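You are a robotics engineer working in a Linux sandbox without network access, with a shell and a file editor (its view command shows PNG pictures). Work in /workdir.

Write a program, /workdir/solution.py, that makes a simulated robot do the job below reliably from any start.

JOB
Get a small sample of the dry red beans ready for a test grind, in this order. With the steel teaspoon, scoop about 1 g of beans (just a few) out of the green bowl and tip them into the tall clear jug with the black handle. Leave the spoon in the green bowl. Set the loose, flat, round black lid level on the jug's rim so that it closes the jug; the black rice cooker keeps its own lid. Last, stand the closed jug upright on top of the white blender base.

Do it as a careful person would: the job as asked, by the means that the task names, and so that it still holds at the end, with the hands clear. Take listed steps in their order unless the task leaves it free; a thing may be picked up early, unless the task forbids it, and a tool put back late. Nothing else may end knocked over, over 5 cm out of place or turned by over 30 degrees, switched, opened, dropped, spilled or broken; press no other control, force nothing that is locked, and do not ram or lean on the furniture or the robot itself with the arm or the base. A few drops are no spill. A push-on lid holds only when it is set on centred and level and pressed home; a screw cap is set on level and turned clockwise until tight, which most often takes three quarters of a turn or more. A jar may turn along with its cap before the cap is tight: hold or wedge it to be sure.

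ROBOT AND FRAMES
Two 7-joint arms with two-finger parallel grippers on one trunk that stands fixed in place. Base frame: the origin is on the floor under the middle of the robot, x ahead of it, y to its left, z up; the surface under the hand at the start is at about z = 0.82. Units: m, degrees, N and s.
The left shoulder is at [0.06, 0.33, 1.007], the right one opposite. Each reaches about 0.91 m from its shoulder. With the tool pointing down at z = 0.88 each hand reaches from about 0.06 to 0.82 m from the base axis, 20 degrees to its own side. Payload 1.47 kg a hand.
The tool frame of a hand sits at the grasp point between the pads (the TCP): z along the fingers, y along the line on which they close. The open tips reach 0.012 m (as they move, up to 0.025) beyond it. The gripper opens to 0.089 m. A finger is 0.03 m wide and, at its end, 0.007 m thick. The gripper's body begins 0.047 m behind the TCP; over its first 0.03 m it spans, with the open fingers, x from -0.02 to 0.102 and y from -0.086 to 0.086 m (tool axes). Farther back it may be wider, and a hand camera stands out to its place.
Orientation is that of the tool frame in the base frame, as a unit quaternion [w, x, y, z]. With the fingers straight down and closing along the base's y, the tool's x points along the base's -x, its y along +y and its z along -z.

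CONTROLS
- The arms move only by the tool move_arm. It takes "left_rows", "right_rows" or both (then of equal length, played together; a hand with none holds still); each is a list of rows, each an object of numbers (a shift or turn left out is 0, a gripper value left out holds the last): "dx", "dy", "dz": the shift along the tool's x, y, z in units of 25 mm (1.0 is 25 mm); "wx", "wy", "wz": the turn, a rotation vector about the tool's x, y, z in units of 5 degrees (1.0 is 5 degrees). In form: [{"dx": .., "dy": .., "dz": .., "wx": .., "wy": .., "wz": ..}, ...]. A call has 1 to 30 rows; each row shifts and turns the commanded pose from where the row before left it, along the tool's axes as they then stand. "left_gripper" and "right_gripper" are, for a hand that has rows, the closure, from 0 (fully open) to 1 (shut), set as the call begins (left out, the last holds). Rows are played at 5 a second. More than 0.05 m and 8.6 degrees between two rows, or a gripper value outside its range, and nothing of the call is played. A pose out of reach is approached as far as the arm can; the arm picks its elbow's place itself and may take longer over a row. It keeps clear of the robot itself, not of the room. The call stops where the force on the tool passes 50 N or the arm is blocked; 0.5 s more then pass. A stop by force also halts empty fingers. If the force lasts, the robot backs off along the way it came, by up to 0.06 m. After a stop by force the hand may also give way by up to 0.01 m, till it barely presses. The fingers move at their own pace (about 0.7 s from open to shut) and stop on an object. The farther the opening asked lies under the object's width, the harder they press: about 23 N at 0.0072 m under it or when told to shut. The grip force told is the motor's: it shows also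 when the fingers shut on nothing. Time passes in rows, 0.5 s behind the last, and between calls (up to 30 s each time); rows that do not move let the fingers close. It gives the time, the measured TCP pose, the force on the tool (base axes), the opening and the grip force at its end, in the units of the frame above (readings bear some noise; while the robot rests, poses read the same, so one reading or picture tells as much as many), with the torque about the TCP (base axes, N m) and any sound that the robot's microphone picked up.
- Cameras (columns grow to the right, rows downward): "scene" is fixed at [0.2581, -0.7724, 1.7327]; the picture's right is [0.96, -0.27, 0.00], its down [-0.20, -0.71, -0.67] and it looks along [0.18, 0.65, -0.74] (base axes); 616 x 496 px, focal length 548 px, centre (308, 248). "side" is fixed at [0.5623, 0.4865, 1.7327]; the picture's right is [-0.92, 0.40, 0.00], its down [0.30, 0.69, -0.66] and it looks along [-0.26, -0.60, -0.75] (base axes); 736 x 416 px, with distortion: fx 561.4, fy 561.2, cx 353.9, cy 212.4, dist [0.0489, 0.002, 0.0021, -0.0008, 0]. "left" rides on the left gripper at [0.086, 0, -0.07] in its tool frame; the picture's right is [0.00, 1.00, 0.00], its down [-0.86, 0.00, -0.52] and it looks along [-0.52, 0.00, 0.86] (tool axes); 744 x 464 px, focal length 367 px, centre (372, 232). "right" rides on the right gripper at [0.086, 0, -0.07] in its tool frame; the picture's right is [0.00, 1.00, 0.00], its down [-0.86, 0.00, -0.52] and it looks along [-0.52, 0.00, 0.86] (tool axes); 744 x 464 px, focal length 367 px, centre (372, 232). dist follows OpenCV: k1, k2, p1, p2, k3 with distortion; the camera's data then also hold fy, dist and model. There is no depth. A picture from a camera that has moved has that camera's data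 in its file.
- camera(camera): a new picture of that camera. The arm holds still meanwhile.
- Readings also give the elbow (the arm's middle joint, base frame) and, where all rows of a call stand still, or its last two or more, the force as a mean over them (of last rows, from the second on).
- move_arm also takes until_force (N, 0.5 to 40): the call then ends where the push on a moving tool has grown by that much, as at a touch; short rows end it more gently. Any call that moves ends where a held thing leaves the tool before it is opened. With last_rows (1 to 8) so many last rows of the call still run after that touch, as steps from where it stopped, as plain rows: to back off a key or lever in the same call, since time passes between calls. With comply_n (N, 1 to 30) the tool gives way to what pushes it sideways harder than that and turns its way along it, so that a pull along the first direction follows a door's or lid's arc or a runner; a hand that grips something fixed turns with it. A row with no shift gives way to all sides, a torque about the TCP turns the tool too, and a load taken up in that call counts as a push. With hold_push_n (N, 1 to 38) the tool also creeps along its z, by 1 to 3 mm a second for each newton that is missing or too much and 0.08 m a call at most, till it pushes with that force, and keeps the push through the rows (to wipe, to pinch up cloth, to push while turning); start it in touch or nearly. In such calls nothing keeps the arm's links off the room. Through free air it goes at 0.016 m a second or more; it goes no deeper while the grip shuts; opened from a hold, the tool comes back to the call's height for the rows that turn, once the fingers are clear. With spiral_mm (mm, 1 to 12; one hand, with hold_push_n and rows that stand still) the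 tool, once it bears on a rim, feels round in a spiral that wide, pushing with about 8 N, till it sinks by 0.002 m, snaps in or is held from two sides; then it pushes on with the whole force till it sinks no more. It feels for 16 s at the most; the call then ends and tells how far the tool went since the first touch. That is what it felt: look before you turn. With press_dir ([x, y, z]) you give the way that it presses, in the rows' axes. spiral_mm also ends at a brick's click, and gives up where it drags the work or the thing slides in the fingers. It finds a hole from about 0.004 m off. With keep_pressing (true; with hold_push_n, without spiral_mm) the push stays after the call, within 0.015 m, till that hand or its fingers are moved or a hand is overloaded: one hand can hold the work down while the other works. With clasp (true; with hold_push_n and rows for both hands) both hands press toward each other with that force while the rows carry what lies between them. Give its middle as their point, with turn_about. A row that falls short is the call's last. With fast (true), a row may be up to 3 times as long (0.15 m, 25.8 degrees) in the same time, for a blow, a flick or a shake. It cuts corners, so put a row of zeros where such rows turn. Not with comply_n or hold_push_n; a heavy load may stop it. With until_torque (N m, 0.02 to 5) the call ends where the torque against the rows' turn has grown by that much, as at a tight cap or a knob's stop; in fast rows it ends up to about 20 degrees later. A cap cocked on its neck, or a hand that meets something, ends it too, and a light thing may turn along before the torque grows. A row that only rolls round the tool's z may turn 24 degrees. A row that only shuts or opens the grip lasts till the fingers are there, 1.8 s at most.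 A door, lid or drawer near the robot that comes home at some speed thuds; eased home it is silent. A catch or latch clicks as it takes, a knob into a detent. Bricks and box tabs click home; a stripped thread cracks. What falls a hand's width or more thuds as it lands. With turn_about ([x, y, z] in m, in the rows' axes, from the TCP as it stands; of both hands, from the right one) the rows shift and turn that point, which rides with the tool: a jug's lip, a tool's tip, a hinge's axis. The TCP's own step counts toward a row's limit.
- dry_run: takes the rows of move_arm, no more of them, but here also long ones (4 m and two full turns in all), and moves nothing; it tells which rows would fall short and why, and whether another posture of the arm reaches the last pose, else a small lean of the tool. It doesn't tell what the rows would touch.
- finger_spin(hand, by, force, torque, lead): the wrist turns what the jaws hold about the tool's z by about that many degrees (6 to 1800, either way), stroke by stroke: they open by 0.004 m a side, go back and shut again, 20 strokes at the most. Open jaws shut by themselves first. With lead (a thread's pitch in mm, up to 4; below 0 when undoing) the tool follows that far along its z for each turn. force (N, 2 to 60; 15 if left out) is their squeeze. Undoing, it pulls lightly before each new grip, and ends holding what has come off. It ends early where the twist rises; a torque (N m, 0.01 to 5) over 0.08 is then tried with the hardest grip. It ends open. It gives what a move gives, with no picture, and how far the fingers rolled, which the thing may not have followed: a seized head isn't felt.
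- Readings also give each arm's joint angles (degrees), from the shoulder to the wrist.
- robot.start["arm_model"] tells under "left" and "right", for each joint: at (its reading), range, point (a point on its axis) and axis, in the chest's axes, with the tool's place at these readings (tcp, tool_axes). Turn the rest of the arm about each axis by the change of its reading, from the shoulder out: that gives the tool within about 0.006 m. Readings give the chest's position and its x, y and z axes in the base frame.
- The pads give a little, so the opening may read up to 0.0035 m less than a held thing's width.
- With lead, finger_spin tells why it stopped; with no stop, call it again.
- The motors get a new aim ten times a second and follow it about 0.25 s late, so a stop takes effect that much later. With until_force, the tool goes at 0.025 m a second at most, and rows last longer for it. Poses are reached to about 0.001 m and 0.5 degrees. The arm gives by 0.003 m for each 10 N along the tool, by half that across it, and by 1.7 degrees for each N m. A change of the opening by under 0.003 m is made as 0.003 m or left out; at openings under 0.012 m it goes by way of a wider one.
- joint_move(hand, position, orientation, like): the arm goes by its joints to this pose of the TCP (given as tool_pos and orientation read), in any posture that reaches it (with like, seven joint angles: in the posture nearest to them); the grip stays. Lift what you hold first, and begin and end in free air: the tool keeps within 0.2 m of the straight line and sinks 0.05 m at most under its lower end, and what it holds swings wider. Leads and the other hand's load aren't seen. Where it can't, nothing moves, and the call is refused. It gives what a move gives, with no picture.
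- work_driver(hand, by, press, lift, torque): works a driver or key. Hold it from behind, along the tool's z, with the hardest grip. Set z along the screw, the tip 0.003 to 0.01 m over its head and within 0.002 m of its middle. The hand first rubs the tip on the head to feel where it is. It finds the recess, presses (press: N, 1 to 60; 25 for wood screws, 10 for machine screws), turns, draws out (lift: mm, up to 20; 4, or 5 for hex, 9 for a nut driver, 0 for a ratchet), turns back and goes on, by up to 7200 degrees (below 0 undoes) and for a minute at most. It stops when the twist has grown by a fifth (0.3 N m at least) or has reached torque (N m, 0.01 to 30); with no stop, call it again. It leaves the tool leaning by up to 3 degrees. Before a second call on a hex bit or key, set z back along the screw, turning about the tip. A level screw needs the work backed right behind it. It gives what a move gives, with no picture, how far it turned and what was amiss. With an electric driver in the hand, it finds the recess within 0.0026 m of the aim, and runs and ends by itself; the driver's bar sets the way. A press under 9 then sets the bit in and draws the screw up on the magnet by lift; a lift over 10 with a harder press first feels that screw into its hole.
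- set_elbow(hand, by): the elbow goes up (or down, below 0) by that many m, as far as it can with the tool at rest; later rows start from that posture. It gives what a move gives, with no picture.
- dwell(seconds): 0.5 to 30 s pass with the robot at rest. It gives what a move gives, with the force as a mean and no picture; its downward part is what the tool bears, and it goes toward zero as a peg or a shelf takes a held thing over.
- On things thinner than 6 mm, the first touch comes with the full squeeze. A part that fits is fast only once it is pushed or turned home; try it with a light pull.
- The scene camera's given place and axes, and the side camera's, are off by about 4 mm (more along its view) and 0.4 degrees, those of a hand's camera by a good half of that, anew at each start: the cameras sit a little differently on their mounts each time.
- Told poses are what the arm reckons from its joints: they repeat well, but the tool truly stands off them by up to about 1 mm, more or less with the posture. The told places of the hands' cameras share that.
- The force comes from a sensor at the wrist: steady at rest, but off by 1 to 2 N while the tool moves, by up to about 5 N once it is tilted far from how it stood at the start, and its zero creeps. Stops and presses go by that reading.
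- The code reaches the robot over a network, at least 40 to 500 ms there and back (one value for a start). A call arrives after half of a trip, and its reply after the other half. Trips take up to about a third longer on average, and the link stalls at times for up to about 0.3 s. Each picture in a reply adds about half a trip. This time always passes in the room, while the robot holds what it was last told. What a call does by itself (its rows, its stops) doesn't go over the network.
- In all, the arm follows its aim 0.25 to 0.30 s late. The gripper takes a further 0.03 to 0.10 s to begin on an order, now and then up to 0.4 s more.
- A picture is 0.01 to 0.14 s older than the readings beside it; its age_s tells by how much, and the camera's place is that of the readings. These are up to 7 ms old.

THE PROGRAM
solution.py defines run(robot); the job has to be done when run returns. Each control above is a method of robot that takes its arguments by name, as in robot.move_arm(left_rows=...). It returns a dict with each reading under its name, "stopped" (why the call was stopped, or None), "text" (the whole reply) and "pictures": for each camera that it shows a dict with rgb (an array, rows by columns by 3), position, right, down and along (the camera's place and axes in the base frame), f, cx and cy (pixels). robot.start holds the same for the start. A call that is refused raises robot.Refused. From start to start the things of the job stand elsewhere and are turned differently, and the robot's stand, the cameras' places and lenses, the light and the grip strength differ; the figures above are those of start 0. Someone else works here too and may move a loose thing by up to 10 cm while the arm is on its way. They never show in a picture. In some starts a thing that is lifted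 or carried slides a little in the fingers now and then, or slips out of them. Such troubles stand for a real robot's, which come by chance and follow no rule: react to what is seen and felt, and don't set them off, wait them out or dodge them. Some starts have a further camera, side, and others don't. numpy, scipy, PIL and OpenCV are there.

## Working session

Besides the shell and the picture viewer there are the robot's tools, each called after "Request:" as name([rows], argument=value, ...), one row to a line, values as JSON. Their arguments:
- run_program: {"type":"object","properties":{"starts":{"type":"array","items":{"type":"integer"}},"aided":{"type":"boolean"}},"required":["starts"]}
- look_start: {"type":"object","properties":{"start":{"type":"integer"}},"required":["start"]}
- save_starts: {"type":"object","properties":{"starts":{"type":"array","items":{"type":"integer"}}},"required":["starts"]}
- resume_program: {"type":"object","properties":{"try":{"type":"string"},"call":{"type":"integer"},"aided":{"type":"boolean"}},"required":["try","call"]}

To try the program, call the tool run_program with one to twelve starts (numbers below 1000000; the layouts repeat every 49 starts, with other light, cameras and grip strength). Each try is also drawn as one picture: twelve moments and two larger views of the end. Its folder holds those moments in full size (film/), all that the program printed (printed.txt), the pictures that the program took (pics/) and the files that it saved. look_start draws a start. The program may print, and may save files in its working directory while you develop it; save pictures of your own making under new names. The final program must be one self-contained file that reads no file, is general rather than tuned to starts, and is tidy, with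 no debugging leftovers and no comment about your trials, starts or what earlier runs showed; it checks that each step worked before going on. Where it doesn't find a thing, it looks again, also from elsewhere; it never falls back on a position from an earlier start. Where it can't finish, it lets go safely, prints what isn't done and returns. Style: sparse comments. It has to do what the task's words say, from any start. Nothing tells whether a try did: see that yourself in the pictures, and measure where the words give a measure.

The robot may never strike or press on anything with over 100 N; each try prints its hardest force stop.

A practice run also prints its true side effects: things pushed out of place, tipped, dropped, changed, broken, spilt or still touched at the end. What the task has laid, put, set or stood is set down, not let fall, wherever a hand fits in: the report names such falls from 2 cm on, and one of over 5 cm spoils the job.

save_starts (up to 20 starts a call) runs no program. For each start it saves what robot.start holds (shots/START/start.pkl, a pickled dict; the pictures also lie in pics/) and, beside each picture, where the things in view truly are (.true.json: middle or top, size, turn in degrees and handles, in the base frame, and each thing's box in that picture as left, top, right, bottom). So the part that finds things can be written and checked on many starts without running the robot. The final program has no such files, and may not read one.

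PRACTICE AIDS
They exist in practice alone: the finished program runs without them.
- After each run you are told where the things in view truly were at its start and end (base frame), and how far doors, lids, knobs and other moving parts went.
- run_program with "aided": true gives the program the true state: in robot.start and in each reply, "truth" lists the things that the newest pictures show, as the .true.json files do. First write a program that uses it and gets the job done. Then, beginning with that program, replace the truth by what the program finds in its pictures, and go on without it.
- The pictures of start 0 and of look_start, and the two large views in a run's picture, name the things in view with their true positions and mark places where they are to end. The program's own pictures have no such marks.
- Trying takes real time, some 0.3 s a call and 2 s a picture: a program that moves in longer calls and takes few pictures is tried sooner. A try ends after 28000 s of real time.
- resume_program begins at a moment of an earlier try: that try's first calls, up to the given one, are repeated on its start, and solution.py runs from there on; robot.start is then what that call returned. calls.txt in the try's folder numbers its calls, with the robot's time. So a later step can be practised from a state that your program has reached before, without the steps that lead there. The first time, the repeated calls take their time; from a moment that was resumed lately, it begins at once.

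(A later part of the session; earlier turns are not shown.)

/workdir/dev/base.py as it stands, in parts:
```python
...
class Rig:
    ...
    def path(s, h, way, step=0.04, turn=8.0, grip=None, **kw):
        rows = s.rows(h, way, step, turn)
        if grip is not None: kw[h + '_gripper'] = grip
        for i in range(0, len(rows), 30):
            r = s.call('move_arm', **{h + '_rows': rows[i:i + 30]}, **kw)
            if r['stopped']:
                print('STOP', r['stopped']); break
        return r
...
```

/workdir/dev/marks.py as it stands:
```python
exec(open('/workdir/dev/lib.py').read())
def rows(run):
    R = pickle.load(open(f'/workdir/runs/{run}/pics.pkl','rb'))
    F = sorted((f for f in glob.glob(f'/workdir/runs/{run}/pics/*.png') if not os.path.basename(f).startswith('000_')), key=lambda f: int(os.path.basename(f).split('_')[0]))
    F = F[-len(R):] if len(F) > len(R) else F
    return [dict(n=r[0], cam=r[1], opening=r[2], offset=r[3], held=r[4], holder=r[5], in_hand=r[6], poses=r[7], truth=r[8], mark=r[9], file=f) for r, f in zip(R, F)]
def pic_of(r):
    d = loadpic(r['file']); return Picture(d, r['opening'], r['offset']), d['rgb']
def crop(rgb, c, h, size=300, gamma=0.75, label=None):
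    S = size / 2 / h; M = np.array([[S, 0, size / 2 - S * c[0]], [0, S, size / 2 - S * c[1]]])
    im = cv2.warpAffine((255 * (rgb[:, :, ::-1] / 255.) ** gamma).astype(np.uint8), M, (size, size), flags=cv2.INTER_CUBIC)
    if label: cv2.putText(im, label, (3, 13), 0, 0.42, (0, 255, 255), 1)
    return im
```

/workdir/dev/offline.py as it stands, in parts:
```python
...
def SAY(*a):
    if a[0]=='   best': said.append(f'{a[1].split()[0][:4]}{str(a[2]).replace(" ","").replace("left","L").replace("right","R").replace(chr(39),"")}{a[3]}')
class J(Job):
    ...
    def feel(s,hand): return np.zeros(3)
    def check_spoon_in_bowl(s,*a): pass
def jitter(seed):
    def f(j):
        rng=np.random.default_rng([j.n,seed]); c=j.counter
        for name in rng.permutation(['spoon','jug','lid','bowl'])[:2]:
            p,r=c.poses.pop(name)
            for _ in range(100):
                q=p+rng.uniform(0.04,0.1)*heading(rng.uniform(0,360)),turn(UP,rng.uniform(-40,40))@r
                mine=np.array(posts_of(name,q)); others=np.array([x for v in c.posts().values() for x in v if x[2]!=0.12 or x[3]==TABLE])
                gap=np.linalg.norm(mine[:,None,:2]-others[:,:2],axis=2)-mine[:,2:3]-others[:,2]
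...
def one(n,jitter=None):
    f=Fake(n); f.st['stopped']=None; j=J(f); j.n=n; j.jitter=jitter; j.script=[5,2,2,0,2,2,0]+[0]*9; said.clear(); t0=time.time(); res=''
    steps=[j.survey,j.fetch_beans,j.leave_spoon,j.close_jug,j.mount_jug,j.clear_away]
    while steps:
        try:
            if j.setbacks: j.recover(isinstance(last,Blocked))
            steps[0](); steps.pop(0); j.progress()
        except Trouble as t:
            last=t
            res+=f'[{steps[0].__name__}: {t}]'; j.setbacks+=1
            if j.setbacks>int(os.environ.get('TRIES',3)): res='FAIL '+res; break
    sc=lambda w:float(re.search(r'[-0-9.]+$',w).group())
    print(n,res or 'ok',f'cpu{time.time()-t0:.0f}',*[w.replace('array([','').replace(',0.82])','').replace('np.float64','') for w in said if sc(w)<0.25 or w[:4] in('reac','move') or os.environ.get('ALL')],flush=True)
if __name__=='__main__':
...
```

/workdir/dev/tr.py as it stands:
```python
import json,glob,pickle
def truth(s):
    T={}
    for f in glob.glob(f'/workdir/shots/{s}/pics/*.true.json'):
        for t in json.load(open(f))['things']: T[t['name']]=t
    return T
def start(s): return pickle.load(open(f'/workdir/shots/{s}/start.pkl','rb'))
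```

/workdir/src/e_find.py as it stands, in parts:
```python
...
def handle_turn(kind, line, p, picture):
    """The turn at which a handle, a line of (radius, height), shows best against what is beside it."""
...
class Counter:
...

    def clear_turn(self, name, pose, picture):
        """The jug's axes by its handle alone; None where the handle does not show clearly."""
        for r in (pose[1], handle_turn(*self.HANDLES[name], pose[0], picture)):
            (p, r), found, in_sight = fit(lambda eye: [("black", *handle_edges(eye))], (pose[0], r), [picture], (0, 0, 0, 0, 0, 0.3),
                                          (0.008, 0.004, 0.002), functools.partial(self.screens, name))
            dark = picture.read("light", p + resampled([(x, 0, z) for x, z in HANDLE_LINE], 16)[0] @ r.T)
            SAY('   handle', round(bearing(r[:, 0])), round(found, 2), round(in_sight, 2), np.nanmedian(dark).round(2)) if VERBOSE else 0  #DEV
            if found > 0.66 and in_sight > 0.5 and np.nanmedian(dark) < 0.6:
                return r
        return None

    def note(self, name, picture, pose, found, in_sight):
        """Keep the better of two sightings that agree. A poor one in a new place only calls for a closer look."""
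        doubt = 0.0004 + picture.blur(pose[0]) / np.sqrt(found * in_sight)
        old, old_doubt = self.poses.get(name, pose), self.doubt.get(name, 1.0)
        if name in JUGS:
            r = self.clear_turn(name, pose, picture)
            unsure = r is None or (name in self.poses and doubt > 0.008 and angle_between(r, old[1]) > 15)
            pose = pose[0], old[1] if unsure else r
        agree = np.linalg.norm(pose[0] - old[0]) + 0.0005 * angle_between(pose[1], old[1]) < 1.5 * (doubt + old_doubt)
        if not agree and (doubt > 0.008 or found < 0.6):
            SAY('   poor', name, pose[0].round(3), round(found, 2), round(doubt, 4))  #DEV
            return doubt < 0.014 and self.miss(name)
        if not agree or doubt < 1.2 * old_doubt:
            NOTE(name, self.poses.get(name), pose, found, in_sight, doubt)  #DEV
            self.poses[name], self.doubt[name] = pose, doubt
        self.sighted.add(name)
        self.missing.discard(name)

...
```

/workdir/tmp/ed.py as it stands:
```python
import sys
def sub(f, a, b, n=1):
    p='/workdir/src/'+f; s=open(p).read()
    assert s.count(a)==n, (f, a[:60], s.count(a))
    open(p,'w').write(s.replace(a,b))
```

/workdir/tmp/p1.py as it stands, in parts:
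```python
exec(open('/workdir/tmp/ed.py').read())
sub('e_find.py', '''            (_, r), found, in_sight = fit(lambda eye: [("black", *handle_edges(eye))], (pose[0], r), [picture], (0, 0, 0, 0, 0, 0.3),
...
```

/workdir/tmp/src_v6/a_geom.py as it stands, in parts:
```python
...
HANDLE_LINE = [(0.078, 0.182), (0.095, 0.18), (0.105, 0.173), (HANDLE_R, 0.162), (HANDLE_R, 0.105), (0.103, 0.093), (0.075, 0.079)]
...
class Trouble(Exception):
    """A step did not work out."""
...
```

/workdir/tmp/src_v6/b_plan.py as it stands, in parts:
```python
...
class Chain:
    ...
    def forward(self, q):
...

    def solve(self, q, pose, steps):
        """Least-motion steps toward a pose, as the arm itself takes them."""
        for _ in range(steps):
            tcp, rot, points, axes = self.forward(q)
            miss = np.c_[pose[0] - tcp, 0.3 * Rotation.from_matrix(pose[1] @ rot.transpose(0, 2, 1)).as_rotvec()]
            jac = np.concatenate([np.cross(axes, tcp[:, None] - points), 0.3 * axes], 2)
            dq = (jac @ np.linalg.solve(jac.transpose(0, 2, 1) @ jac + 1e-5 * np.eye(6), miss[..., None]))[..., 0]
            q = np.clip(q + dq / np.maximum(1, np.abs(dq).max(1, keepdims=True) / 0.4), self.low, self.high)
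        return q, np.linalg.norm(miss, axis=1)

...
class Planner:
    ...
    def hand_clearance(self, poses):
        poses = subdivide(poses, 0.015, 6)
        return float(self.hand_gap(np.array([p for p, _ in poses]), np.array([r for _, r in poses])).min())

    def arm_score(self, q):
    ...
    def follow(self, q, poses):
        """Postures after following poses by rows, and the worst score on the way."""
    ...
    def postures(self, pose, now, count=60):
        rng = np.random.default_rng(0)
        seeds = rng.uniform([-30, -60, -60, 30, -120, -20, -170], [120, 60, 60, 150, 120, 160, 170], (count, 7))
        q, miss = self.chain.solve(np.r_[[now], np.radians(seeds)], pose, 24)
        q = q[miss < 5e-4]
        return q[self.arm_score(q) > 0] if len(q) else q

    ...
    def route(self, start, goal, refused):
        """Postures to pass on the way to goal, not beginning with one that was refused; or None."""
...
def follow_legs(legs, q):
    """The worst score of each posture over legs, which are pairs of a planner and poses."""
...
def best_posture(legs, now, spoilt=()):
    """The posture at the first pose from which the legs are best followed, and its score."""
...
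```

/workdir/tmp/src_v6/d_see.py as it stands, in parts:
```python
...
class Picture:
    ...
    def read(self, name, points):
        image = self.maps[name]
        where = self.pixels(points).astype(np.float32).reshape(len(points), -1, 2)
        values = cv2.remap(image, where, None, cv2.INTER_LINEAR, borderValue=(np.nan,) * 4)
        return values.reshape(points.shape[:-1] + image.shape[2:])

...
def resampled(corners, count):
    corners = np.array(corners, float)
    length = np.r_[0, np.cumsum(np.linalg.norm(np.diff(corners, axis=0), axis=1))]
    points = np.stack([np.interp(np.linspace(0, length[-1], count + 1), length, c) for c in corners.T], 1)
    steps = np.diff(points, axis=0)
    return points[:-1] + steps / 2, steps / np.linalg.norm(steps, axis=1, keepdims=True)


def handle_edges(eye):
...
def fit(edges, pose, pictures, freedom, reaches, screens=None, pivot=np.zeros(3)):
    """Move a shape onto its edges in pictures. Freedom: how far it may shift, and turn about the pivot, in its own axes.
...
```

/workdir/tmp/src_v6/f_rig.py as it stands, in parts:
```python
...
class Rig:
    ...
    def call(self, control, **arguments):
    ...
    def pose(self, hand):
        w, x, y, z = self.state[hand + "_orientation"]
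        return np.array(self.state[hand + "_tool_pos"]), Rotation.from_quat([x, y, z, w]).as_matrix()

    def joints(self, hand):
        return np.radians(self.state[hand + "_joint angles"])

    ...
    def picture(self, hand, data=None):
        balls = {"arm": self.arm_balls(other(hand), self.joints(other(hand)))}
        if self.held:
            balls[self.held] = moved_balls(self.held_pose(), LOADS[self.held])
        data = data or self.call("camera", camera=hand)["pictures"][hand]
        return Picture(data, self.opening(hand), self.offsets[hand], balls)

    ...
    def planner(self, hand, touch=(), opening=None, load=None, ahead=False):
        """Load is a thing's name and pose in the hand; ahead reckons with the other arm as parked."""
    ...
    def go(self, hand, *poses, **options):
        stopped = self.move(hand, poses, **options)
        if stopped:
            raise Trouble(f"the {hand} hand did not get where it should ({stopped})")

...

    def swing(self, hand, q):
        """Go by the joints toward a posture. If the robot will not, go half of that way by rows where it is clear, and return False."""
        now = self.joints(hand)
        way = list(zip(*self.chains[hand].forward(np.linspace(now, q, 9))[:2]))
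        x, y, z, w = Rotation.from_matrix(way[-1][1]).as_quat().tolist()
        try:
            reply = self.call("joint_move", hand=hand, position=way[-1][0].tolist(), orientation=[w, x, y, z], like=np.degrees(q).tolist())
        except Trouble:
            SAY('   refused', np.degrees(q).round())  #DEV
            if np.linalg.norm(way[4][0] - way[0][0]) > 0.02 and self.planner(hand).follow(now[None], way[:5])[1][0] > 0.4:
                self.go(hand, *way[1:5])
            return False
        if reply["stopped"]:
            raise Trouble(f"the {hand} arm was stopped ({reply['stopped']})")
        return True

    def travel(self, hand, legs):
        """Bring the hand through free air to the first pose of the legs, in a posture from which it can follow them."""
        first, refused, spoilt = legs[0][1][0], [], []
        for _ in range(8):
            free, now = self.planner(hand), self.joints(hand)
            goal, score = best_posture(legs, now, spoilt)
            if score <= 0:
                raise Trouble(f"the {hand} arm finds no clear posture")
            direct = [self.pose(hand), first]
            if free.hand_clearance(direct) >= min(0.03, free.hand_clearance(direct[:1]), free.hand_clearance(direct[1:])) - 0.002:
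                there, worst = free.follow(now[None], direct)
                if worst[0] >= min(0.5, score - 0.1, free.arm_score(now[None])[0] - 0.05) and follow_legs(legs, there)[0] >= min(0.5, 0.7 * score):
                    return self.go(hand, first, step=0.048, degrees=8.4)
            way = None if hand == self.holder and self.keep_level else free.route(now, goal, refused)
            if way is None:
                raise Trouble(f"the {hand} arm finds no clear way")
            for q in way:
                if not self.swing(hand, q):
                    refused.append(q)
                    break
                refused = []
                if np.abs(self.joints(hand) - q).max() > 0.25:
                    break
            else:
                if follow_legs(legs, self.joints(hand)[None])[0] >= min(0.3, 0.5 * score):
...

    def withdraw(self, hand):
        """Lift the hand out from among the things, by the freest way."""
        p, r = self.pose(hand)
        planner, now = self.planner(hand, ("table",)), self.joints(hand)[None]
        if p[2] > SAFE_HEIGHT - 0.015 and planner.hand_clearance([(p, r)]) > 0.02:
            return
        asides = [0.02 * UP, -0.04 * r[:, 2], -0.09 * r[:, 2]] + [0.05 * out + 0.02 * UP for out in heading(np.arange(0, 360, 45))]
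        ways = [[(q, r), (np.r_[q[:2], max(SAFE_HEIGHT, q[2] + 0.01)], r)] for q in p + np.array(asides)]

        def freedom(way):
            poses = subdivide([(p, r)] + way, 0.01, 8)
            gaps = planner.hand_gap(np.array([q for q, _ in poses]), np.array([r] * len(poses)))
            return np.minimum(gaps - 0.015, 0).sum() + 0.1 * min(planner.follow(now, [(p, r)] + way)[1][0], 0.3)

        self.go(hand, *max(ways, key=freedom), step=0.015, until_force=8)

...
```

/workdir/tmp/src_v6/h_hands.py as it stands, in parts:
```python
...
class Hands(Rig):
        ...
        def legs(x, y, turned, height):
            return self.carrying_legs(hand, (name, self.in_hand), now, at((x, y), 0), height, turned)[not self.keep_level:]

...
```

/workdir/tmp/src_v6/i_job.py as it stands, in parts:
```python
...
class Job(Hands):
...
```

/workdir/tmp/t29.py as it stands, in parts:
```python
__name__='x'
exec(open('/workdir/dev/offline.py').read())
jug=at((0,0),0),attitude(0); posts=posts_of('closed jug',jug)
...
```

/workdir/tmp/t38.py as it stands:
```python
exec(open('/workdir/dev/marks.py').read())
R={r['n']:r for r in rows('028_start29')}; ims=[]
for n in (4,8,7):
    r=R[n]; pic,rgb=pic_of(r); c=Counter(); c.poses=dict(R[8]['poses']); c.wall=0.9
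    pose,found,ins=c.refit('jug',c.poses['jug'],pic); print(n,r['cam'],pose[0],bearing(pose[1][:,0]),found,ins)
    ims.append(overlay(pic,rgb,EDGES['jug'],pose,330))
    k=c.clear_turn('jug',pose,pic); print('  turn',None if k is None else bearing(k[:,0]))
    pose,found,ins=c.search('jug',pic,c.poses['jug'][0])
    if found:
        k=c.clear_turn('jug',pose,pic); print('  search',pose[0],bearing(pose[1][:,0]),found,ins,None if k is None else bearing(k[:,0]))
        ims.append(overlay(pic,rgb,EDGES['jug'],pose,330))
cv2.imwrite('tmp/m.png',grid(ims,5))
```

```bash
cd /workdir; sed -i 's/^R={r\[/VERBOSE=True\ndef SAY(*a): print(*a)\nR={r[/' tmp/t38.py; OMP_NUM_THREADS=1 python3 tmp/t38.py 2>&1 | grep -v Warn; head -60 runs/028_start29/log.txt | cut -c1-170
```

```text
4 right [0.5281 0.1495 0.82  ] -7.945889272997209 0.0 1.0
   handle -10 0.12 1.0 0.15
   handle 38 0.45 1.0 0.67
  turn None
   handle 38 0.45 1.0 0.67
   handle 38 0.45 1.0 0.67
  search [0.5281 0.1498 0.82  ] 37.865460376230985 0.5988023952095808 1.0 None
8 right [0.5278 0.1446 0.82  ] -4.465224593762192 0.0 0.9820359281437125
   handle -8 0.1 1.0 0.16
   handle 106 0.67 1.0 0.69
  turn None
   handle 106 0.65 1.0 0.69
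   handle 105 0.67 1.0 0.69
  search [0.5271 0.1444 0.82  ] 105.47847740258031 0.6848484848484848 0.9880239520958084 None
7 left [0.5299 0.147  0.82  ] 0.951370393965825 1.0 0.29559748427672955
   handle 1 0.0 0.0 0.6
   handle 180 0.21 1.0 0.61
  turn None
   handle 180 0.2 1.0 0.61
   handle 180 0.21 1.0 0.61
  search [0.5298 0.147  0.82  ] 179.499880949075 0.5714285714285714 0.6086956521739131 None
STEP finding the things 0
  [1] 5.3 joint l n=0  p=[0.2702, 0.4797, 1.2195] z=[0.1, -0.18, -0.98] w=0.0888/0.1 F=[-0.2, 0.0, 0.0] T=[0.01, -0.03, 0.01] q=[-46, -32, -1, 103, 12, 111, 76] like_err=
  [2] 10.4 joint r n=0  p=[0.27, -0.4799, 1.2198] z=[0.1, 0.19, -0.98] w=0.0888/0.0 F=[0.0, -0.2, 0.1] T=[0.04, 0.01, 0.01] q=[-46, -31, -1, 103, 12, 112, 75] like_err=1 
  [3] camera left
  [4] camera right
   note bowl [0.5116, -0.0607] 0 f=1.00 s=1.00 doubt=4.0 moved=-1.0 err=[3.6, -0.7]
   note jug [0.531, 0.146] 1 f=0.91 s=1.00 doubt=3.8 moved=-1.0 err=[2.0, -0.6],0.1
   note lid [0.421, -0.3229] 0 f=1.00 s=1.00 doubt=3.7 moved=-1.0 err=[5.0, 1.1]
   note base [0.8051, 0.0135] 0 f=0.73 s=0.92 doubt=12.3 moved=-1.0 err=[3.1, 3.5]
   note cooker [0.7846, 0.3105] 0 f=0.68 s=0.78 doubt=9.3 moved=-1.0
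   note yellow [0.448, 0.29] 15 f=1.00 s=1.00 doubt=11.4 moved=-1.0
   note blue [0.5519, 0.4197] 18 f=0.97 s=1.00 doubt=4.4 moved=-1.0
   note red [0.4472, 0.5492] 15 f=1.00 s=0.82 doubt=18.8 moved=-1.0
   note spoon [0.2993, 0.2062] -140 f=1.00 s=0.81 doubt=3.3 moved=-1.0 err=[3.3, -0.8],0.2
   note base [0.8095, 0.0031] 0 f=0.64 s=0.69 doubt=14.7 moved=11.3 err=[7.5, -6.9]
   note lid [0.421, -0.3228] 0 f=1.00 s=1.00 doubt=3.7 moved=0.0 err=[5.0, 1.2]
   note base [0.8051, 0.0133] 0 f=0.73 s=0.92 doubt=12.3 moved=11.1 err=[3.1, 3.3]
STEP tipping the beans into the jug 0
   best scoop and tip the beans (30, (30, 35, 85)) 0.65
   best take the spoon for scooping ('left', 25, 15) 0.7
  [5] 19.6 move_ l n=1 {'left_gripper': 0.7752808988764045} p=[0.2702, 0.4796, 1.2195] z=[0.1, -0.18, -0.98] w=0.0204/0.0 F=[-0.1, -0.08, 0.03] T=[-0.01, -0.04, 0.02] q=[
  [6] 23.6 joint l n=0  p=[0.3193, 0.2229, 1.0902] z=[-0.32, -0.27, -0.91] w=0.0204/0.1 F=[-0.5, 0.1, -0.1] T=[-0.01, -0.06, 0.03] q=[93, -61, -50, 122, -18, 102, -83] li
  [7] camera left
   note spoon [0.2981, 0.2072] -140 f=0.98 s=1.00 doubt=2.3 moved=1.6 err=[2.1, 0.2],0.4
  [8] camera right
   poor jug [0.527 0.144 0.82 ] 0.68 0.0112
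   missing jug
   note lid [0.4218, -0.3231] 0 f=1.00 s=1.00 doubt=3.7 moved=0.9 err=[5.8, 0.9]
   note base [0.8058, 0.0134] 0 f=0.73 s=0.93 doubt=12.2 moved=0.7 err=[3.8, 3.4]
TROUBLE the jug is not where it was
STEP tipping the beans into the jug 1
  [9] camera left
   note spoon [0.2981, 0.2072] -140 f=0.98 s=1.00 doubt=2.3 moved=0.1 err=[2.1, 0.2],0.1
   best scoop and tip the beans (30, (30, 35, 85)) 0.65
   best take the spoon for scooping ('left', 25, 15) 0.7
  [10] 26.8 move_ l n=1 {'left_gripper': 0.7752808988764045} p=[0.3192, 0.2229, 1.0902] z=[-0.32, -0.27, -0.91] w=0.0204/0.0 F=[-0.4, 0.08, -0.25] T=[-0.03, -0.06, 0.03] 
  [11] 27.8 move_ l n=1  p=[0.3182, 0.2243, 1.0902] z=[-0.32, -0.28, -0.9] w=0.0204/0.1 F=[-0.3, 0.1, -0.2] T=[-0.03, -0.04, 0.03] q=[93, -62, -50, 122, -18, 102, -84]  
  [12] camera left
   note spoon [0.2983, 0.2071] -140 f=0.99 s=1.00 doubt=2.3 moved=0.2 err=[2.3, 0.1],0.1
  [13] camera right
   note lid [0.4217, -0.3232] 0 f=1.00 s=1.00 doubt=3.7 moved=0.2 err=[5.7, 0.8]
   note base [0.8058, 0.0134] 0 f=0.73 s=0.93 doubt=12.2 moved=0.0 err=[3.8, 3.4]
  [14] 33.4 move_ l n=10 {'until_force': 4} p=[0.3184, 0.224, 0.9984] z=[-0.33, -0.27, -0.91] w=0.0204/0.1 F=[-0.4, 0.0, -0.1] T=[-0.01, -0.06, 0.02] q=[90, -66, -58, 135
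  [15] camera left
   note spoon [0.2973, 0.2067] -140 f=0.99 s=1.00 doubt=1.8 moved=1.1 err=[1.3, -0.3],0.0
  [16] camera right
   poor jug [0.527 0.144 0.82 ] 0.68 0.0112
   missing jug
   note lid [0.4219, -0.3229] 0 f=1.00 s=1.00 doubt=3.7 moved=0.4 err=[5.9, 1.1]
   note base [0.8058, 0.0135] 0 f=0.73 s=0.93 doubt=12.2 moved=0.1 err=[3.8, 3.5]
TROUBLE the jug is not where it was
STEP tipping the beans into the jug 2
  [17] 38.9 move_ l n=7 {'until_force': 8} p=[0.3186, 0.2249, 1.0898] z=[-0.32, -0.27, -0.91] w=0.0204/0.1 F=[-0.2, 0.0, -0.3] T=[-0.02, -0.02, 0.02] q=[93, -62, -50, 122
  [18] camera left
   best scoop and tip the beans (30, (30, 72, 0)) 0.65
   best take the spoon for scooping ('left', 25, 0) 0.65
  [19] 40.9 move_ l n=1 {'left_gripper': 0.7752808988764045} p=[0.3185, 0.2248, 1.0896] z=[-0.32, -0.27, -0.91] w=0.0204/0.2 F=[-0.2, 0.11, -0.32] T=[-0.02, -0.03, 0.02] 
  [20] 42.0 move_ l n=1  p=[0.3035, 0.2122, 1.0903] z=[-0.32, -0.27, -0.91] w=0.0204/0.0 F=[-0.2, 0.0, -0.2] T=[-0.01, -0.03, 0.01] q=[93, -62, -48, 124, -17, 101, -82]  
  [21] camera left
  [22] camera right
```

```bash
cd /workdir; cat > tmp/p2.py <<'E'
exec(open('/workdir/tmp/ed.py').read())
s=open('/workdir/src/e_find.py').read()
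a=s.index('    def clear_turn'); b=s.index('    def note')
s=s[:a]+'''    def clear_turn(self, name, pose, picture):
        """The jug's axes by its handle alone; None where the handle does not show clearly, or may be lost against something black."""
        line = resampled([(x, 0, z) for x, z in HANDLE_LINE], 16)[0]
        light = lambda r: np.median(np.nan_to_num(picture.read("light", pose[0] + line @ r.T), nan=1.0))
        for r in (pose[1], handle_turn(*self.HANDLES[name], pose[0], picture)):
            (_, r), found, in_sight = fit(lambda eye: [("black", *handle_edges(eye))], (pose[0], r), [picture], (0, 0, 0, 0, 0, 0.3),
                                          (0.008, 0.004, 0.002), functools.partial(self.screens, name))
            if found > 0.66 and in_sight > 0.5 and light(r) < light(self.poses.get(name, pose)[1]) + 0.3:
                return r
        return None

'''+s[b:]
open('/workdir/src/e_find.py','w').write(s)
E
python3 tmp/p2.py; sed -i '/^VERBOSE = False/d' dev/log2.py; OMP_NUM_THREADS=1 python3 tmp/t38.py 2>&1 | grep -v Warn; sed -n '/def note/,/def miss/p' src/e_find.py
```

```text
4 right [0.5281 0.1495 0.82  ] -7.945889272997209 0.0 1.0
  turn None
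  search [0.5281 0.1498 0.82  ] 37.865460376230985 0.5988023952095808 1.0 None
8 right [0.5278 0.1446 0.82  ] -4.465224593762192 0.0 0.9820359281437125
  turn None
  search [0.5271 0.1444 0.82  ] 105.47847740258031 0.6848484848484848 0.9880239520958084 None
7 left [0.5299 0.147  0.82  ] 0.951370393965825 1.0 0.29559748427672955
  turn None
  search [0.5298 0.147  0.82  ] 179.499880949075 0.5714285714285714 0.6086956521739131 None
    def note(self, name, picture, pose, found, in_sight):
        """Keep the better of two sightings that agree. A poor one in a new place only calls for a closer look."""
        doubt = 0.0004 + picture.blur(pose[0]) / np.sqrt(found * in_sight)
        old, old_doubt = self.poses.get(name, pose), self.doubt.get(name, 1.0)
        if name in JUGS:
            r = self.clear_turn(name, pose, picture)
            unsure = r is None or (name in self.poses and doubt > 0.008 and angle_between(r, old[1]) > 15)
            pose = pose[0], old[1] if unsure else r
        agree = np.linalg.norm(pose[0] - old[0]) + 0.0005 * angle_between(pose[1], old[1]) < 1.5 * (doubt + old_doubt)
        if not agree and (doubt > 0.008 or found < 0.6):
            SAY('   poor', name, pose[0].round(3), round(found, 2), round(doubt, 4))  #DEV
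            return doubt < 0.014 and self.miss(name)
        if not agree or doubt < 1.2 * old_doubt:
            NOTE(name, self.poses.get(name), pose, found, in_sight, doubt)  #DEV
            self.poses[name], self.doubt[name] = pose, doubt
        self.sighted.add(name)
        self.missing.discard(name)

    def miss(self, name):
```

```bash
cd /workdir; sed -n '/STEP closing/,$p' runs/028_start26/log.txt | cut -c1-260 | grep -v "note .* moved=[0-9]\.[0-9] " | head -70
```

```text
STEP closing the jug 0
   best take the lid ('right', 180, -15, 0) 0.61
  [122] 202.2 move_ l n=15  p=[0.274, 0.4673, 1.2513] z=[0.2, -0.46, -0.87] w=0.0241/0.0 F=[-0.5, 0.1, 0.1] T=[0.0, -0.05, 0.03] q=[46, -60, -38, 98, -11, 113, 126]  
  [123] 204.2 move_ l n=1 {'left_gripper': 0.0} p=[0.273, 0.4683, 1.25] z=[0.2, -0.46, -0.87] w=0.0888/0.1 F=[-0.51, 0.07, 0.11] T=[-0.02, -0.04, 0.02] q=[46, -60, -38, 98, -11, 114, 126]  
  [124] 205.2 move_ r n=1 {'right_gripper': 0.1573033707865168} p=[0.2702, -0.4795, 1.2194] z=[0.1, 0.18, -0.98] w=0.0747/0.1 F=[0.04, 0.77, 0.27] T=[-0.12, 0.04, -0.01] q=[-45, -32, -2, 103, 11, 111, 76]  
  [125] 207.7 move_ r n=8  p=[0.4992, -0.4, 1.0904] z=[0.26, -0.0, -0.97] w=0.0747/0.1 F=[0.1, 1.1, 0.4] T=[-0.1, 0.0, -0.04] q=[-57, -24, 38, 119, 21, 67, 154]  
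  [126] camera right
  [127] camera left
  [128] 212.7 move_ r n=9 {'until_force': 4} p=[0.4965, -0.3984, 1.0006] z=[0.26, 0.0, -0.97] w=0.0747/0.0 F=[0.1, 0.3, -0.2] T=[-0.03, 0.01, -0.03] q=[-56, -23, 42, 133, 25, 53, 152]  
  [129] camera right
  [130] camera left
  [131] 217.3 move_ r n=8 {'until_force': 4} p=[0.4987, -0.3969, 0.9223] z=[0.26, 0.0, -0.97] w=0.0747/0.1 F=[0.1, 0.2, 0.2] T=[-0.02, 0.02, -0.02] q=[-57, -16, 47, 141, 24, 37, 153]  
  [132] camera right
  [133] camera left
  [134] 220.7 move_ r n=6 {'until_force': 4} p=[0.4997, -0.3969, 0.8702] z=[0.26, 0.0, -0.97] w=0.0747/0.1 F=[0.0, 0.9, 0.1] T=[-0.11, -0.01, -0.04] q=[-60, -7, 51, 144, 17, 26, 157]  
  [135] 222.9 move_ r n=1 {'right_gripper': 1.0} p=[0.4999, -0.3974, 0.8713] z=[0.26, 0.0, -0.97] w=0.05/28.1 F=[-0.63, 0.4, 1.42] T=[0.0, -0.04, -0.02] q=[-60, -7, 51, 144, 17, 26, 158]  
  [136] camera right
   held lid f=0.86 s=0.83 shift=[2.2, -0.5, 1.7] turn=[-0.3, 0.4, 0.1] at=[0.5028, -0.3973, 0.8211] ypr=[-0.0, 0.5, -0.3] true=[0.5, -0.398, 0.839] 45.0 tilt=0 z=[0.82, 0.859]
  [137] 224.8 move_ r n=5  p=[0.4991, -0.3975, 0.8906] z=[0.26, 0.0, -0.97] w=0.05/27.8 F=[-0.1, 0.4, -0.6] T=[-0.04, 0.0, -0.03] q=[-58, -11, 49, 143, 20, 31, 156]  
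  [138] 227.4 move_ r n=10  p=[0.4995, -0.3977, 1.1162] z=[0.26, 0.0, -0.97] w=0.05/27.9 F=[-0.3, 0.3, -1.2] T=[-0.02, -0.05, -0.03] q=[-57, -24, 38, 114, 21, 72, 155]  
  [139] camera right
  [140] camera left
   held lid f=0.92 s=0.83 shift=[-1.5, -0.2, -5.4] turn=[0.1, -0.7, 0.1] at=[0.5006, -0.3976, 1.06] ypr=[0.0, -0.2, -0.2] true=[0.5, -0.398, 1.078] 45.0 tilt=0 z=[1.058, 1.098]
   best put the lid on the jug (180,) 0.7
  [141] 231.2 joint r n=0  p=[0.4985, -0.2346, 1.151] z=[-0.06, 0.07, -1.0] w=0.05/27.5 F=[2.1, 3.1, -2.2] T=[-0.32, 0.2, 0.06] q=[-37, -2, 46, 87, 6, 96, 96] like_err=155  stopped (right hand): the arm was blocked; the commanded pose is now the measured one
TROUBLE the right arm was stopped (stopped (right hand): the arm was blocked; the commanded pose is now the measured one)
STEP closing the jug 1
  [142] 232.4 dwell r n=0 {'seconds': 0.6} p=[0.4983, -0.2345, 1.1505] z=[-0.06, 0.07, -1.0] w=0.05/28.1 F=[-0.29, 0.64, -0.93] T=[-0.07, -0.03, 0.01] q=[-37, -2, 46, 87, 6, 96, 96]  
  [143] camera right
  [144] camera left
   held lid f=0.72 s=0.83 shift=[-0.1, 0.5, 0.2] turn=[0.3, -0.5, 0.1] at=[0.4953, -0.2449, 1.0943] ypr=[93.7, 10.2, 3.3] true=[0.496, -0.242, 1.112] 139.0 tilt=11 z=[1.074, 1.151]
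   best put the lid on the jug (270,) 0.69
  [145] 235.2 move_ r n=6  p=[0.4683, 0.0279, 1.1233] z=[0.0, 0.25, -0.97] w=0.0/3.4 F=[-0.4, 1.0, 0.0] T=[-0.12, -0.05, -0.01] q=[-15, 10, 57, 87, 2, 78, 131]  stopped in row 6 (right hand): the held thing left the tool; the commanded pose is now the measured
TROUBLE the right hand did not get where it should (stopped in row 6 (right hand): the held thing left the tool; the commanded pose is now the measured one)
STEP closing the jug 2
  [146] 236.4 dwell r n=0 {'seconds': 0.6} p=[0.4685, 0.0278, 1.1234] z=[0.0, 0.25, -0.97] w=0.0/22.6 F=[-0.11, 0.84, 0.16] T=[-0.13, 0.0, 0.0] q=[-15, 10, 57, 87, 2, 77, 131]  
  [147] 237.9 move_ r n=1 {'right_gripper': 0.1573033707865168} p=[0.4685, 0.0278, 1.1234] z=[0.0, 0.25, -0.97] w=0.0747/0.2 F=[-0.1, 0.83, 0.09] T=[-0.13, -0.02, -0.01] q=[-15, 10, 57, 87, 2, 77, 131]  
  [148] camera left
   missing lid
  [149] camera right
   best look closer ('right', -150, 0.2) 0.62
  [150] 240.5 move_ l n=3  p=[0.2698, 0.4802, 1.22] z=[0.1, -0.18, -0.98] w=0.0888/0.1 F=[0.0, 0.4, 0.1] T=[-0.03, 0.01, 0.0] q=[42, -55, -34, 102, -22, 117, 125]  
  [151] 247.0 joint r n=0  p=[0.3605, -0.0341, 1.2083] z=[-0.12, -0.07, -0.99] w=0.0747/0.0 F=[0.1, 0.8, 0.1] T=[-0.13, 0.01, 0.03] q=[-23, 13, 81, 70, -10, 114, -156] like_err=1  
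  [152] camera right
   missing lid
   best look closer ('left', 120, 0.2) 0.61
  [153] 251.5 joint r n=0  p=[0.3347, -0.3707, 1.2649] z=[0.07, -0.07, -1.0] w=0.0747/0.0 F=[0.0, 0.7, 0.0] T=[-0.11, -0.01, -0.01] q=[-45, -32, 20, 93, 10, 112, -6] like_err=1  
  [154] 253.9 joint r n=0  p=[0.2706, -0.4795, 1.2193] z=[0.1, 0.18, -0.98] w=0.0747/0.0 F=[0.2, 1.3, 0.2] T=[-0.18, 0.03, -0.01] q=[-47, -31, 0, 103, 12, 112, 75] like_err=1  
  [155] 255.0 move_ r n=1 {'right_gripper': 0.0} p=[0.2705, -0.4797, 1.2194] z=[0.1, 0.19, -0.98] w=0.0888/0.0 F=[0.03, 1.06, 0.14] T=[-0.17, 0.02, -0.02] q=[-47, -31, 0, 103, 12, 112, 75]  
  [156] 257.3 move_ l n=8  p=[0.4083, 0.1359, 1.2089] z=[-0.07, 0.12, -0.99] w=0.0888/0.2 F=[-0.3, -0.4, 0.2] T=[0.07, -0.04, -0.02] q=[50, -2, -17, 78, -5, 112, 151]  
  [157] camera left
   missing lid
   best look closer ('left', 0, 0.1) 0.54
  [158] 261.5 move_ l n=15  p=[0.5103, 0.0274, 1.1948] z=[0.33, 0.0, -0.94] w=0.0888/0.0 F=[-0.2, -0.1, 0.3] T=[0.02, -0.01, 0.01] q=[49, 4, -10, 80, -12, 81, 39]  
  [159] camera left
   missing lid
   best look closer ('left', 60, 0.2) 0.45
  [160] 264.5 move_ l n=8  p=[0.4544, 0.2583, 1.2079] z=[0.07, 0.12, -0.99] w=0.0888/0.1 F=[-0.2, 0.0, 0.2] T=[0.01, -0.03, 0.0] q=[42, -12, -22, 89, -12, 100, 78]  
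  [161] camera left
   missing lid
   best look closer ('right', -120, 0.2) 0.65
  [162] 268.0 move_ l n=8  p=[0.271, 0.4787, 1.221] z=[0.1, -0.18, -0.98] w=0.0888/0.0 F=[-0.5, -0.1, 0.2] T=[0.03, -0.06, 0.01] q=[20, -44, -31, 103, -11, 111, 109]  
  [163] 269.7 move_ r n=5  p=[0.33, -0.2578, 1.2085] z=[-0.07, -0.12, -0.99] w=0.0888/0.0 F=[-0.1, 0.0, -0.6] T=[-0.04, -0.02, 0.0] q=[-46, -38, 36, 99, 14, 114, 109]  
  [164] camera right
   missing lid
   best look closer ('right', -180, 0.32) 0.09
  [165] 276.2 joint r n=0  p=[0.3618, 0.0002, 1.2244] z=[0.06, -0.0, -1.0] w=0.0888/0.1 F=[-0.1, 0.3, -0.3] T=[-0.03, -0.02, -0.01] q=[42, 0, 7, 74, -2, 104, -132] like_err=16  
  [166] 277.1 move_ r n=1  p=[0.3628, -0.0, 1.2252] z=[0.06, -0.0, -1.0] w=0.0888/0.0 F=[-0.1, 1.0, -0.1] T=[-0.14, -0.02, -0.01] q=[42, 0, 6, 73, -2, 104, -132]  
  [167] camera right
   missing lid
```

```bash
cd /workdir; for r in runs/028_*; do echo -n "$(basename $r) "; awk '/ joint /{ if (match($0,/w=[0-9.]+\/[0-9.]+/)) { split(substr($0,RSTART+2,RLENGTH-2),a,"/"); if (a[2]>10) l++; else e++ } } /refused/{r++} END{print "loaded",l+0,"empty",e+0,"refused",r+0}' $r/log.txt; done; cat dev/fake.py; grep -n "like_err=[0-9][0-9]" runs/028_*/log.txt | cut -c1-60,150-260 | head -30
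```

```text
028_start17 loaded 3 empty 10 refused 0
028_start18 loaded 3 empty 14 refused 0
028_start19 loaded 7 empty 9 refused 0
028_start20 loaded 11 empty 6 refused 3
028_start21 loaded 1 empty 11 refused 1
028_start22 loaded 6 empty 9 refused 0
028_start23 loaded 31 empty 7 refused 2
028_start24 loaded 8 empty 8 refused 0
028_start25 loaded 7 empty 8 refused 0
028_start26 loaded 2 empty 46 refused 0
028_start27 loaded 1 empty 5 refused 1
028_start29 loaded 0 empty 4 refused 0
import sys,time; sys.path.insert(0,'/workdir/dev')
from tr import *
class Fake:
    class Refused(Exception): pass
    def __init__(s,n):
        s.start=start(n); s.start['truth']=list(truth(n).values()); s.st=dict(s.start); s.st['text']=''
        s.ch={h:Chain(s.start['arm_model'][h],np.array(s.start['chest position'])) for h in HANDS}
        s.t=0
    def set(s,h,q):
        p,R,_,_=s.ch[h].forward(q[None]); x,y,z,w=Rotation.from_matrix(R[0]).as_quat()
        s.st=dict(s.st); s.st.update({h+'_tool_pos':p[0].tolist(),h+'_orientation':[w,x,y,z],h+'_joint angles':np.degrees(q).tolist(),'time':s.t}); return s.st
    def joint_move(s,hand,like,**k):
        s.t+=1+np.abs(np.array(like)-s.st[hand+'_joint angles']).max()/50
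        return s.set(hand,np.radians(like))
    def move_arm(s,**k):
        for h in HANDS:
            if h+'_gripper' in k: s.st[h+'_gripper_width']=0.089*(1-k[h+'_gripper'])
            if h+'_rows' in k:
                s.t+=0.8+0.2*len(k[h+'_rows'])
                q=np.radians(s.st[h+'_joint angles'])[None]; p,R,_,_=s.ch[h].forward(q); p=p[0];R=R[0]
                for r in k[h+'_rows']:
                    p=p+R@np.array([r.get(a,0) for a in('dx','dy','dz')])*.025; R=R@Rotation.from_rotvec(np.array([r.get(a,0) for a in('wx','wy','wz')])*5,degrees=True).as_matrix()
                    q,_=s.ch[h].solve(q,(p,R),5)
                s.set(h,q[0])
        return s.st
    def camera(s,camera): return {'pictures':{camera:s.start['pictures'].get(camera)}}
    def dwell(s,seconds): return {**s.st,'left_mean force':[0,0,0],'right_mean force':[0,0,0]}
runs/028_start23/log.txt:64:  [32] 66.1 joint l n=0  p=[0.211, 0.02] q=[43, 1, 15, 92, 14, 107, 31] like_err=27  
runs/028_start23/log.txt:65:  [33] 67.8 joint l n=0  p=[0.2101, 0.01] q=[43, 1, 15, 92, 14, 107, 31] like_err=27  
runs/028_start23/log.txt:66:  [34] 69.3 joint l n=0  p=[0.211, 0.01] q=[43, 1, 15, 92, 14, 107, 31] like_err=27  
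runs/028_start23/log.txt:67:  [35] 70.9 joint l n=0  p=[0.2101, 0.02] q=[43, 1, 15, 92, 14, 107, 31] like_err=27  
runs/028_start23/log.txt:68:  [36] 72.6 joint l n=0  p=[0.213, 0.01] q=[43, 1, 15, 92, 14, 107, 31] like_err=27  
runs/028_start23/log.txt:69:  [37] 74.2 joint l n=0  p=[0.21.02, 0.02] q=[43, 1, 15, 92, 14, 107, 31] like_err=27  
runs/028_start23/log.txt:70:  [38] 75.8 joint l n=0  p=[0.21, 0.01] q=[43, 1, 15, 92, 14, 107, 31] like_err=27  
runs/028_start23/log.txt:75:  [40] 79.0 joint l n=0  p=[0.21.01, 0.0] q=[43, 1, 15, 92, 14, 107, 31] like_err=27  
runs/028_start23/log.txt:76:  [41] 80.6 joint l n=0  p=[0.212, 0.02] q=[43, 1, 15, 92, 14, 107, 31] like_err=27  
runs/028_start23/log.txt:77:  [42] 82.2 joint l n=0  p=[0.21 0.01] q=[43, 1, 15, 92, 14, 107, 31] like_err=27  
runs/028_start23/log.txt:78:  [43] 83.8 joint l n=0  p=[0.211, 0.02] q=[43, 1, 15, 92, 14, 107, 31] like_err=27  
runs/028_start23/log.txt:79:  [44] 85.4 joint l n=0  p=[0.212, 0.01] q=[43, 1, 15, 92, 14, 107, 31] like_err=27  
runs/028_start23/log.txt:80:  [45] 87.0 joint l n=0  p=[0.211, 0.01] q=[43, 1, 15, 92, 14, 107, 31] like_err=27  
runs/028_start23/log.txt:81:  [46] 88.5 joint l n=0  p=[0.21.04, 0.0] q=[43, 1, 15, 92, 14, 107, 31] like_err=27  
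runs/028_start23/log.txt:82:  [47] 90.1 joint l n=0  p=[0.21.02, 0.02] q=[43, 1, 15, 92, 14, 107, 31] like_err=27  
runs/028_start23/log.txt:87:  [49] 93.4 joint l n=0  p=[0.2103, 0.01] q=[43, 1, 15, 92, 14, 107, 31] like_err=27  
runs/028_start23/log.txt:88:  [50] 95.0 joint l n=0  p=[0.2101, 0.01] q=[43, 1, 15, 92, 14, 107, 31] like_err=27  
runs/028_start23/log.txt:89:  [51] 96.5 joint l n=0  p=[0.2102, 0.01] q=[43, 1, 15, 92, 14, 107, 31] like_err=27  
runs/028_start23/log.txt:90:  [52] 98.1 joint l n=0  p=[0.21, 0.01] q=[43, 1, 15, 92, 14, 107, 31] like_err=27  
runs/028_start23/log.txt:91:  [53] 99.7 joint l n=0  p=[0.210.04, 0.02] q=[43, 1, 15, 92, 14, 107, 31] like_err=27  
runs/028_start23/log.txt:92:  [54] 101.2 joint l n=0  p=[0.20.02, 0.02] q=[43, 1, 15, 92, 14, 107, 31] like_err=27  
runs/028_start23/log.txt:93:  [55] 102.8 joint l n=0  p=[0.20.02, 0.0] q=[43, 1, 15, 92, 14, 107, 31] like_err=27  
runs/028_start23/log.txt:94:  [56] 104.4 joint l n=0  p=[0.20.02, 0.02] q=[43, 1, 15, 92, 14, 107, 31] like_err=27  
runs/028_start24/log.txt:428:  [254] 432.6 joint r n=0  p=[0.02, -0.01] q=[32, -1, -10, 78, 0, 96, -96] like_err=10  
runs/028_start26/log.txt:261:  [141] 231.2 joint r n=0  p=[0, 0.06] q=[-37, -2, 46, 87, 6, 96, 96] like_err=155  stopped (right hand): the arm was blocked; the commanded p
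runs/028_start26/log.txt:305:  [165] 276.2 joint r n=0  p=[0.02, -0.01] q=[42, 0, 7, 74, -2, 104, -132] like_err=16  
runs/028_start26/log.txt:439:  [236] 417.9 joint r n=0  p=[005, -0.02] q=[36, 1, 13, 73, -2, 104, -132] like_err=22  
runs/028_start26/log.txt:660:  [352] 665.3 joint l n=0  p=[0, -0.01] q=[44, 0, 5, 74, -2, 104, -132] like_err=14  
```

```bash
cd /workdir; cat > tmp/p3.py <<'E'
s=open('/workdir/src/f_rig.py').read()
a=s.index('    def swing'); b=s.index('    def withdraw')
s=s[:a]+'''    def swing(self, hand, q):
        """Go by the joints toward a posture. If the robot will not, go half of that way by rows where it is clear, and return False."""
        now = self.joints(hand)
        way = self.chains[hand].path([now, q])
        x, y, z, w = Rotation.from_matrix(way[-1][1]).as_quat().tolist()
        try:
            reply = self.call("joint_move", hand=hand, position=way[-1][0].tolist(), orientation=[w, x, y, z], like=np.degrees(q).tolist())
        except Trouble:
            SAY('   refused', np.degrees(q).round())  #DEV
            half = way[:len(way) // 2 + 1]
            if np.linalg.norm(half[-1][0] - half[0][0]) > 0.02 and self.planner(hand).follow(now[None], half)[1][0] > 0.4:
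                self.go(hand, *half[1:])
            return False
        if reply["stopped"]:
            raise Trouble(f"the {hand} arm was stopped ({reply['stopped']})")
        return True

    def by_rows(self, hand, way, legs, score):
        """Follow a way if it is clear and leaves the arm about as fit for the legs as that score; returns whether it did."""
        free, now = self.planner(hand), self.joints(hand)[None]
        if free.hand_clearance(way) < min(0.03, free.hand_clearance(way[:1]), free.hand_clearance(way[-1:])) - 0.008 * (len(way) > 2) - 0.002:
            return False
        there, worst = free.follow(now, way)
        if worst[0] < min(0.5, score - 0.1, free.arm_score(now)[0] - 0.05) or follow_legs(legs, there)[0] < min(0.5, 0.7 * score):
            return False
        self.go(hand, *way[1:], step=0.048, degrees=8.4)
        return True

    def travel(self, hand, legs):
        """Bring the hand through free air to the first pose of the legs, in a posture from which it can follow them."""
        refused, spoilt = [], []
        for _ in range(8):
            now = self.joints(hand)
            goal, score = best_posture(legs, now, spoilt)
            if score <= 0:
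                raise Trouble(f"the {hand} arm finds no clear posture")
            if self.by_rows(hand, [self.pose(hand), legs[0][1][0]], legs, score):
                return
            way = None if hand == self.holder and self.keep_level else self.planner(hand).route(now, goal, refused)
            if way is None:
                raise Trouble(f"the {hand} arm finds no clear way")
            if hand == self.holder and self.by_rows(hand, self.chains[hand].path([now] + way), legs, score):
                return  # with a load, a move by the joints may take a detour of its own
            for q in way:
                if not self.swing(hand, q) or (q is not goal and np.abs(self.joints(hand) - q).max() > 0.25):
                    refused.append(q)
                    break
                refused = []
            else:
                if follow_legs(legs, self.joints(hand)[None])[0] >= min(0.3, 0.5 * score):
                    return
                spoilt.append(goal)
        raise Trouble(f"the {hand} arm did not take the posture asked")

'''+s[b:]
open('/workdir/src/f_rig.py','w').write(s)
exec(open('/workdir/tmp/ed.py').read())
sub('b_plan.py','''    def solve(self, q, pose, steps):''','''    def path(self, postures):
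        """The tool's poses along straight joint moves."""
        parts = [np.linspace(a, b, 2 + int(np.abs(b - a).max() / 0.28))[1:] for a, b in zip(postures, postures[1:])]
        return list(zip(*self.forward(np.concatenate([postures[:1]] + parts))[:2]))

    def solve(self, q, pose, steps):''')
E
python3 tmp/p3.py
python3 - <<'E'
s=open('/workdir/dev/offline.py').read()
if 'def swing' not in s:
    s=s.replace("    def check_spoon_in_bowl(s,*a): pass\n","""    def check_spoon_in_bowl(s,*a): pass
    def swing(s,hand,q):
        if hand==s.holder: cnt.append(f'J:{s.held}:{inspect.stack()[2].function}:{np.degrees(q-s.joints(hand)).round().astype(int).tolist()}'.replace(' ',''))
        return Job.swing(s,hand,q)
    def by_rows(s,hand,way,*a):
        ok=Job.by_rows(s,hand,way,*a)
        if ok and hand==s.holder and len(way)>2: cnt.append('R')
        return ok
""").replace("said=[]","import inspect\nsaid=[];cnt=[]").replace("said.clear();","said.clear(); cnt.clear();").replace("f'cpu{time.time()-t0:.0f}',","f'cpu{time.time()-t0:.0f}',*cnt,")
    open('/workdir/dev/offline.py','w').write(s)
E
export OMP_NUM_THREADS=1; (python3 dev/offline.py 17 18 19 20 21 22 23 24 > tmp/o1.txt 2>&1 &  python3 dev/offline.py 25 26 27 28 29 30 31 32 > tmp/o2.txt 2>&1; wait); cut -c1-420 tmp/o1.txt tmp/o2.txt
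```

```text
17 ok cpu15 J:spoon:dip_into_bowl:[-54,77,47,-56,33,26,95] J:spoon:dip_into_bowl:[-65,41,62,-50,33,45,12] R J:lid:seat_lid:[-26,35,18,-25,26,5,-4] J:lid:seat_lid:[-29,59,42,-56,13,1,-2]
18 ok cpu13 J:spoon:dip_into_bowl:[74,-9,-63,-51,15,54,-38] J:spoon:dip_into_bowl:[-61,80,49,-50,76,30,4] R
19 ok cpu13 R R J:spoon:dip_into_bowl:[74,-8,-67,-47,16,50,-38] J:spoon:dip_into_bowl:[-57,78,45,-49,76,27,4] R reac(L,15,0,-0.025,0)0.57
20 ok cpu21 J:spoon:dip_into_bowl:[83,59,-76,-54,14,26,-77] R J:spoon:dip_into_bowl:[-48,40,33,-51,64,51,-57] R take(L,135,-30,0)0.19
21 ok cpu22 R R
22 ok cpu9 J:spoon:dip_into_bowl:[-19,-24,-42,29,54,3,-108] R
23 ok cpu24 R
24 ok cpu17 R J:lid:seat_lid:[-19,30,20,-16,7,-10,-7] J:lid:seat_lid:[-46,50,34,-24,42,-9,1]
25 ok cpu9 J:spoon:dip_into_bowl:[-42,66,10,-92,51,32,-38] J:spoon:dip_into_bowl:[-56,37,71,-67,16,55,-51] R R R
26 ok cpu15 R R R
27 ok cpu15 J:spoon:dip_into_bowl:[12,26,-39,-38,43,40,-65] J:spoon:dip_into_bowl:[-14,65,38,-57,33,47,-58] reac(L,-15,-15,0.0,0)0.66 put(R,-1,6,0,0.19,0)0.11
28 ok cpu18 R J:spoon:dip_into_bowl:[36,6,-38,-36,25,18,67] J:spoon:dip_into_bowl:[0,28,-2,-6,6,9,42] R scoo(30,(0,35,85))0.08 scoo(30,(0,35,85))-0.1
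29 ok cpu20 J:spoon:dip_into_bowl:[-55,94,50,-74,37,5,156] J:spoon:dip_into_bowl:[-47,50,38,-69,64,33,-18] R scoo(30,(30,35,85))0.22 put(R,1,9,20,0.19,-110)-0.01
30 ok cpu13 J:spoon:dip_into_bowl:[-71,48,3,-38,61,41,-30] J:spoon:dip_into_bowl:[-62,-3,30,-8,19,27,-129] R
31 ok cpu9 R R R look(R,-120,0.52)0.23
32 ok cpu15 R J:lid:seat_lid:[6,-31,-41,30,-12,-3,-34] take(L,12,0)0.2
```

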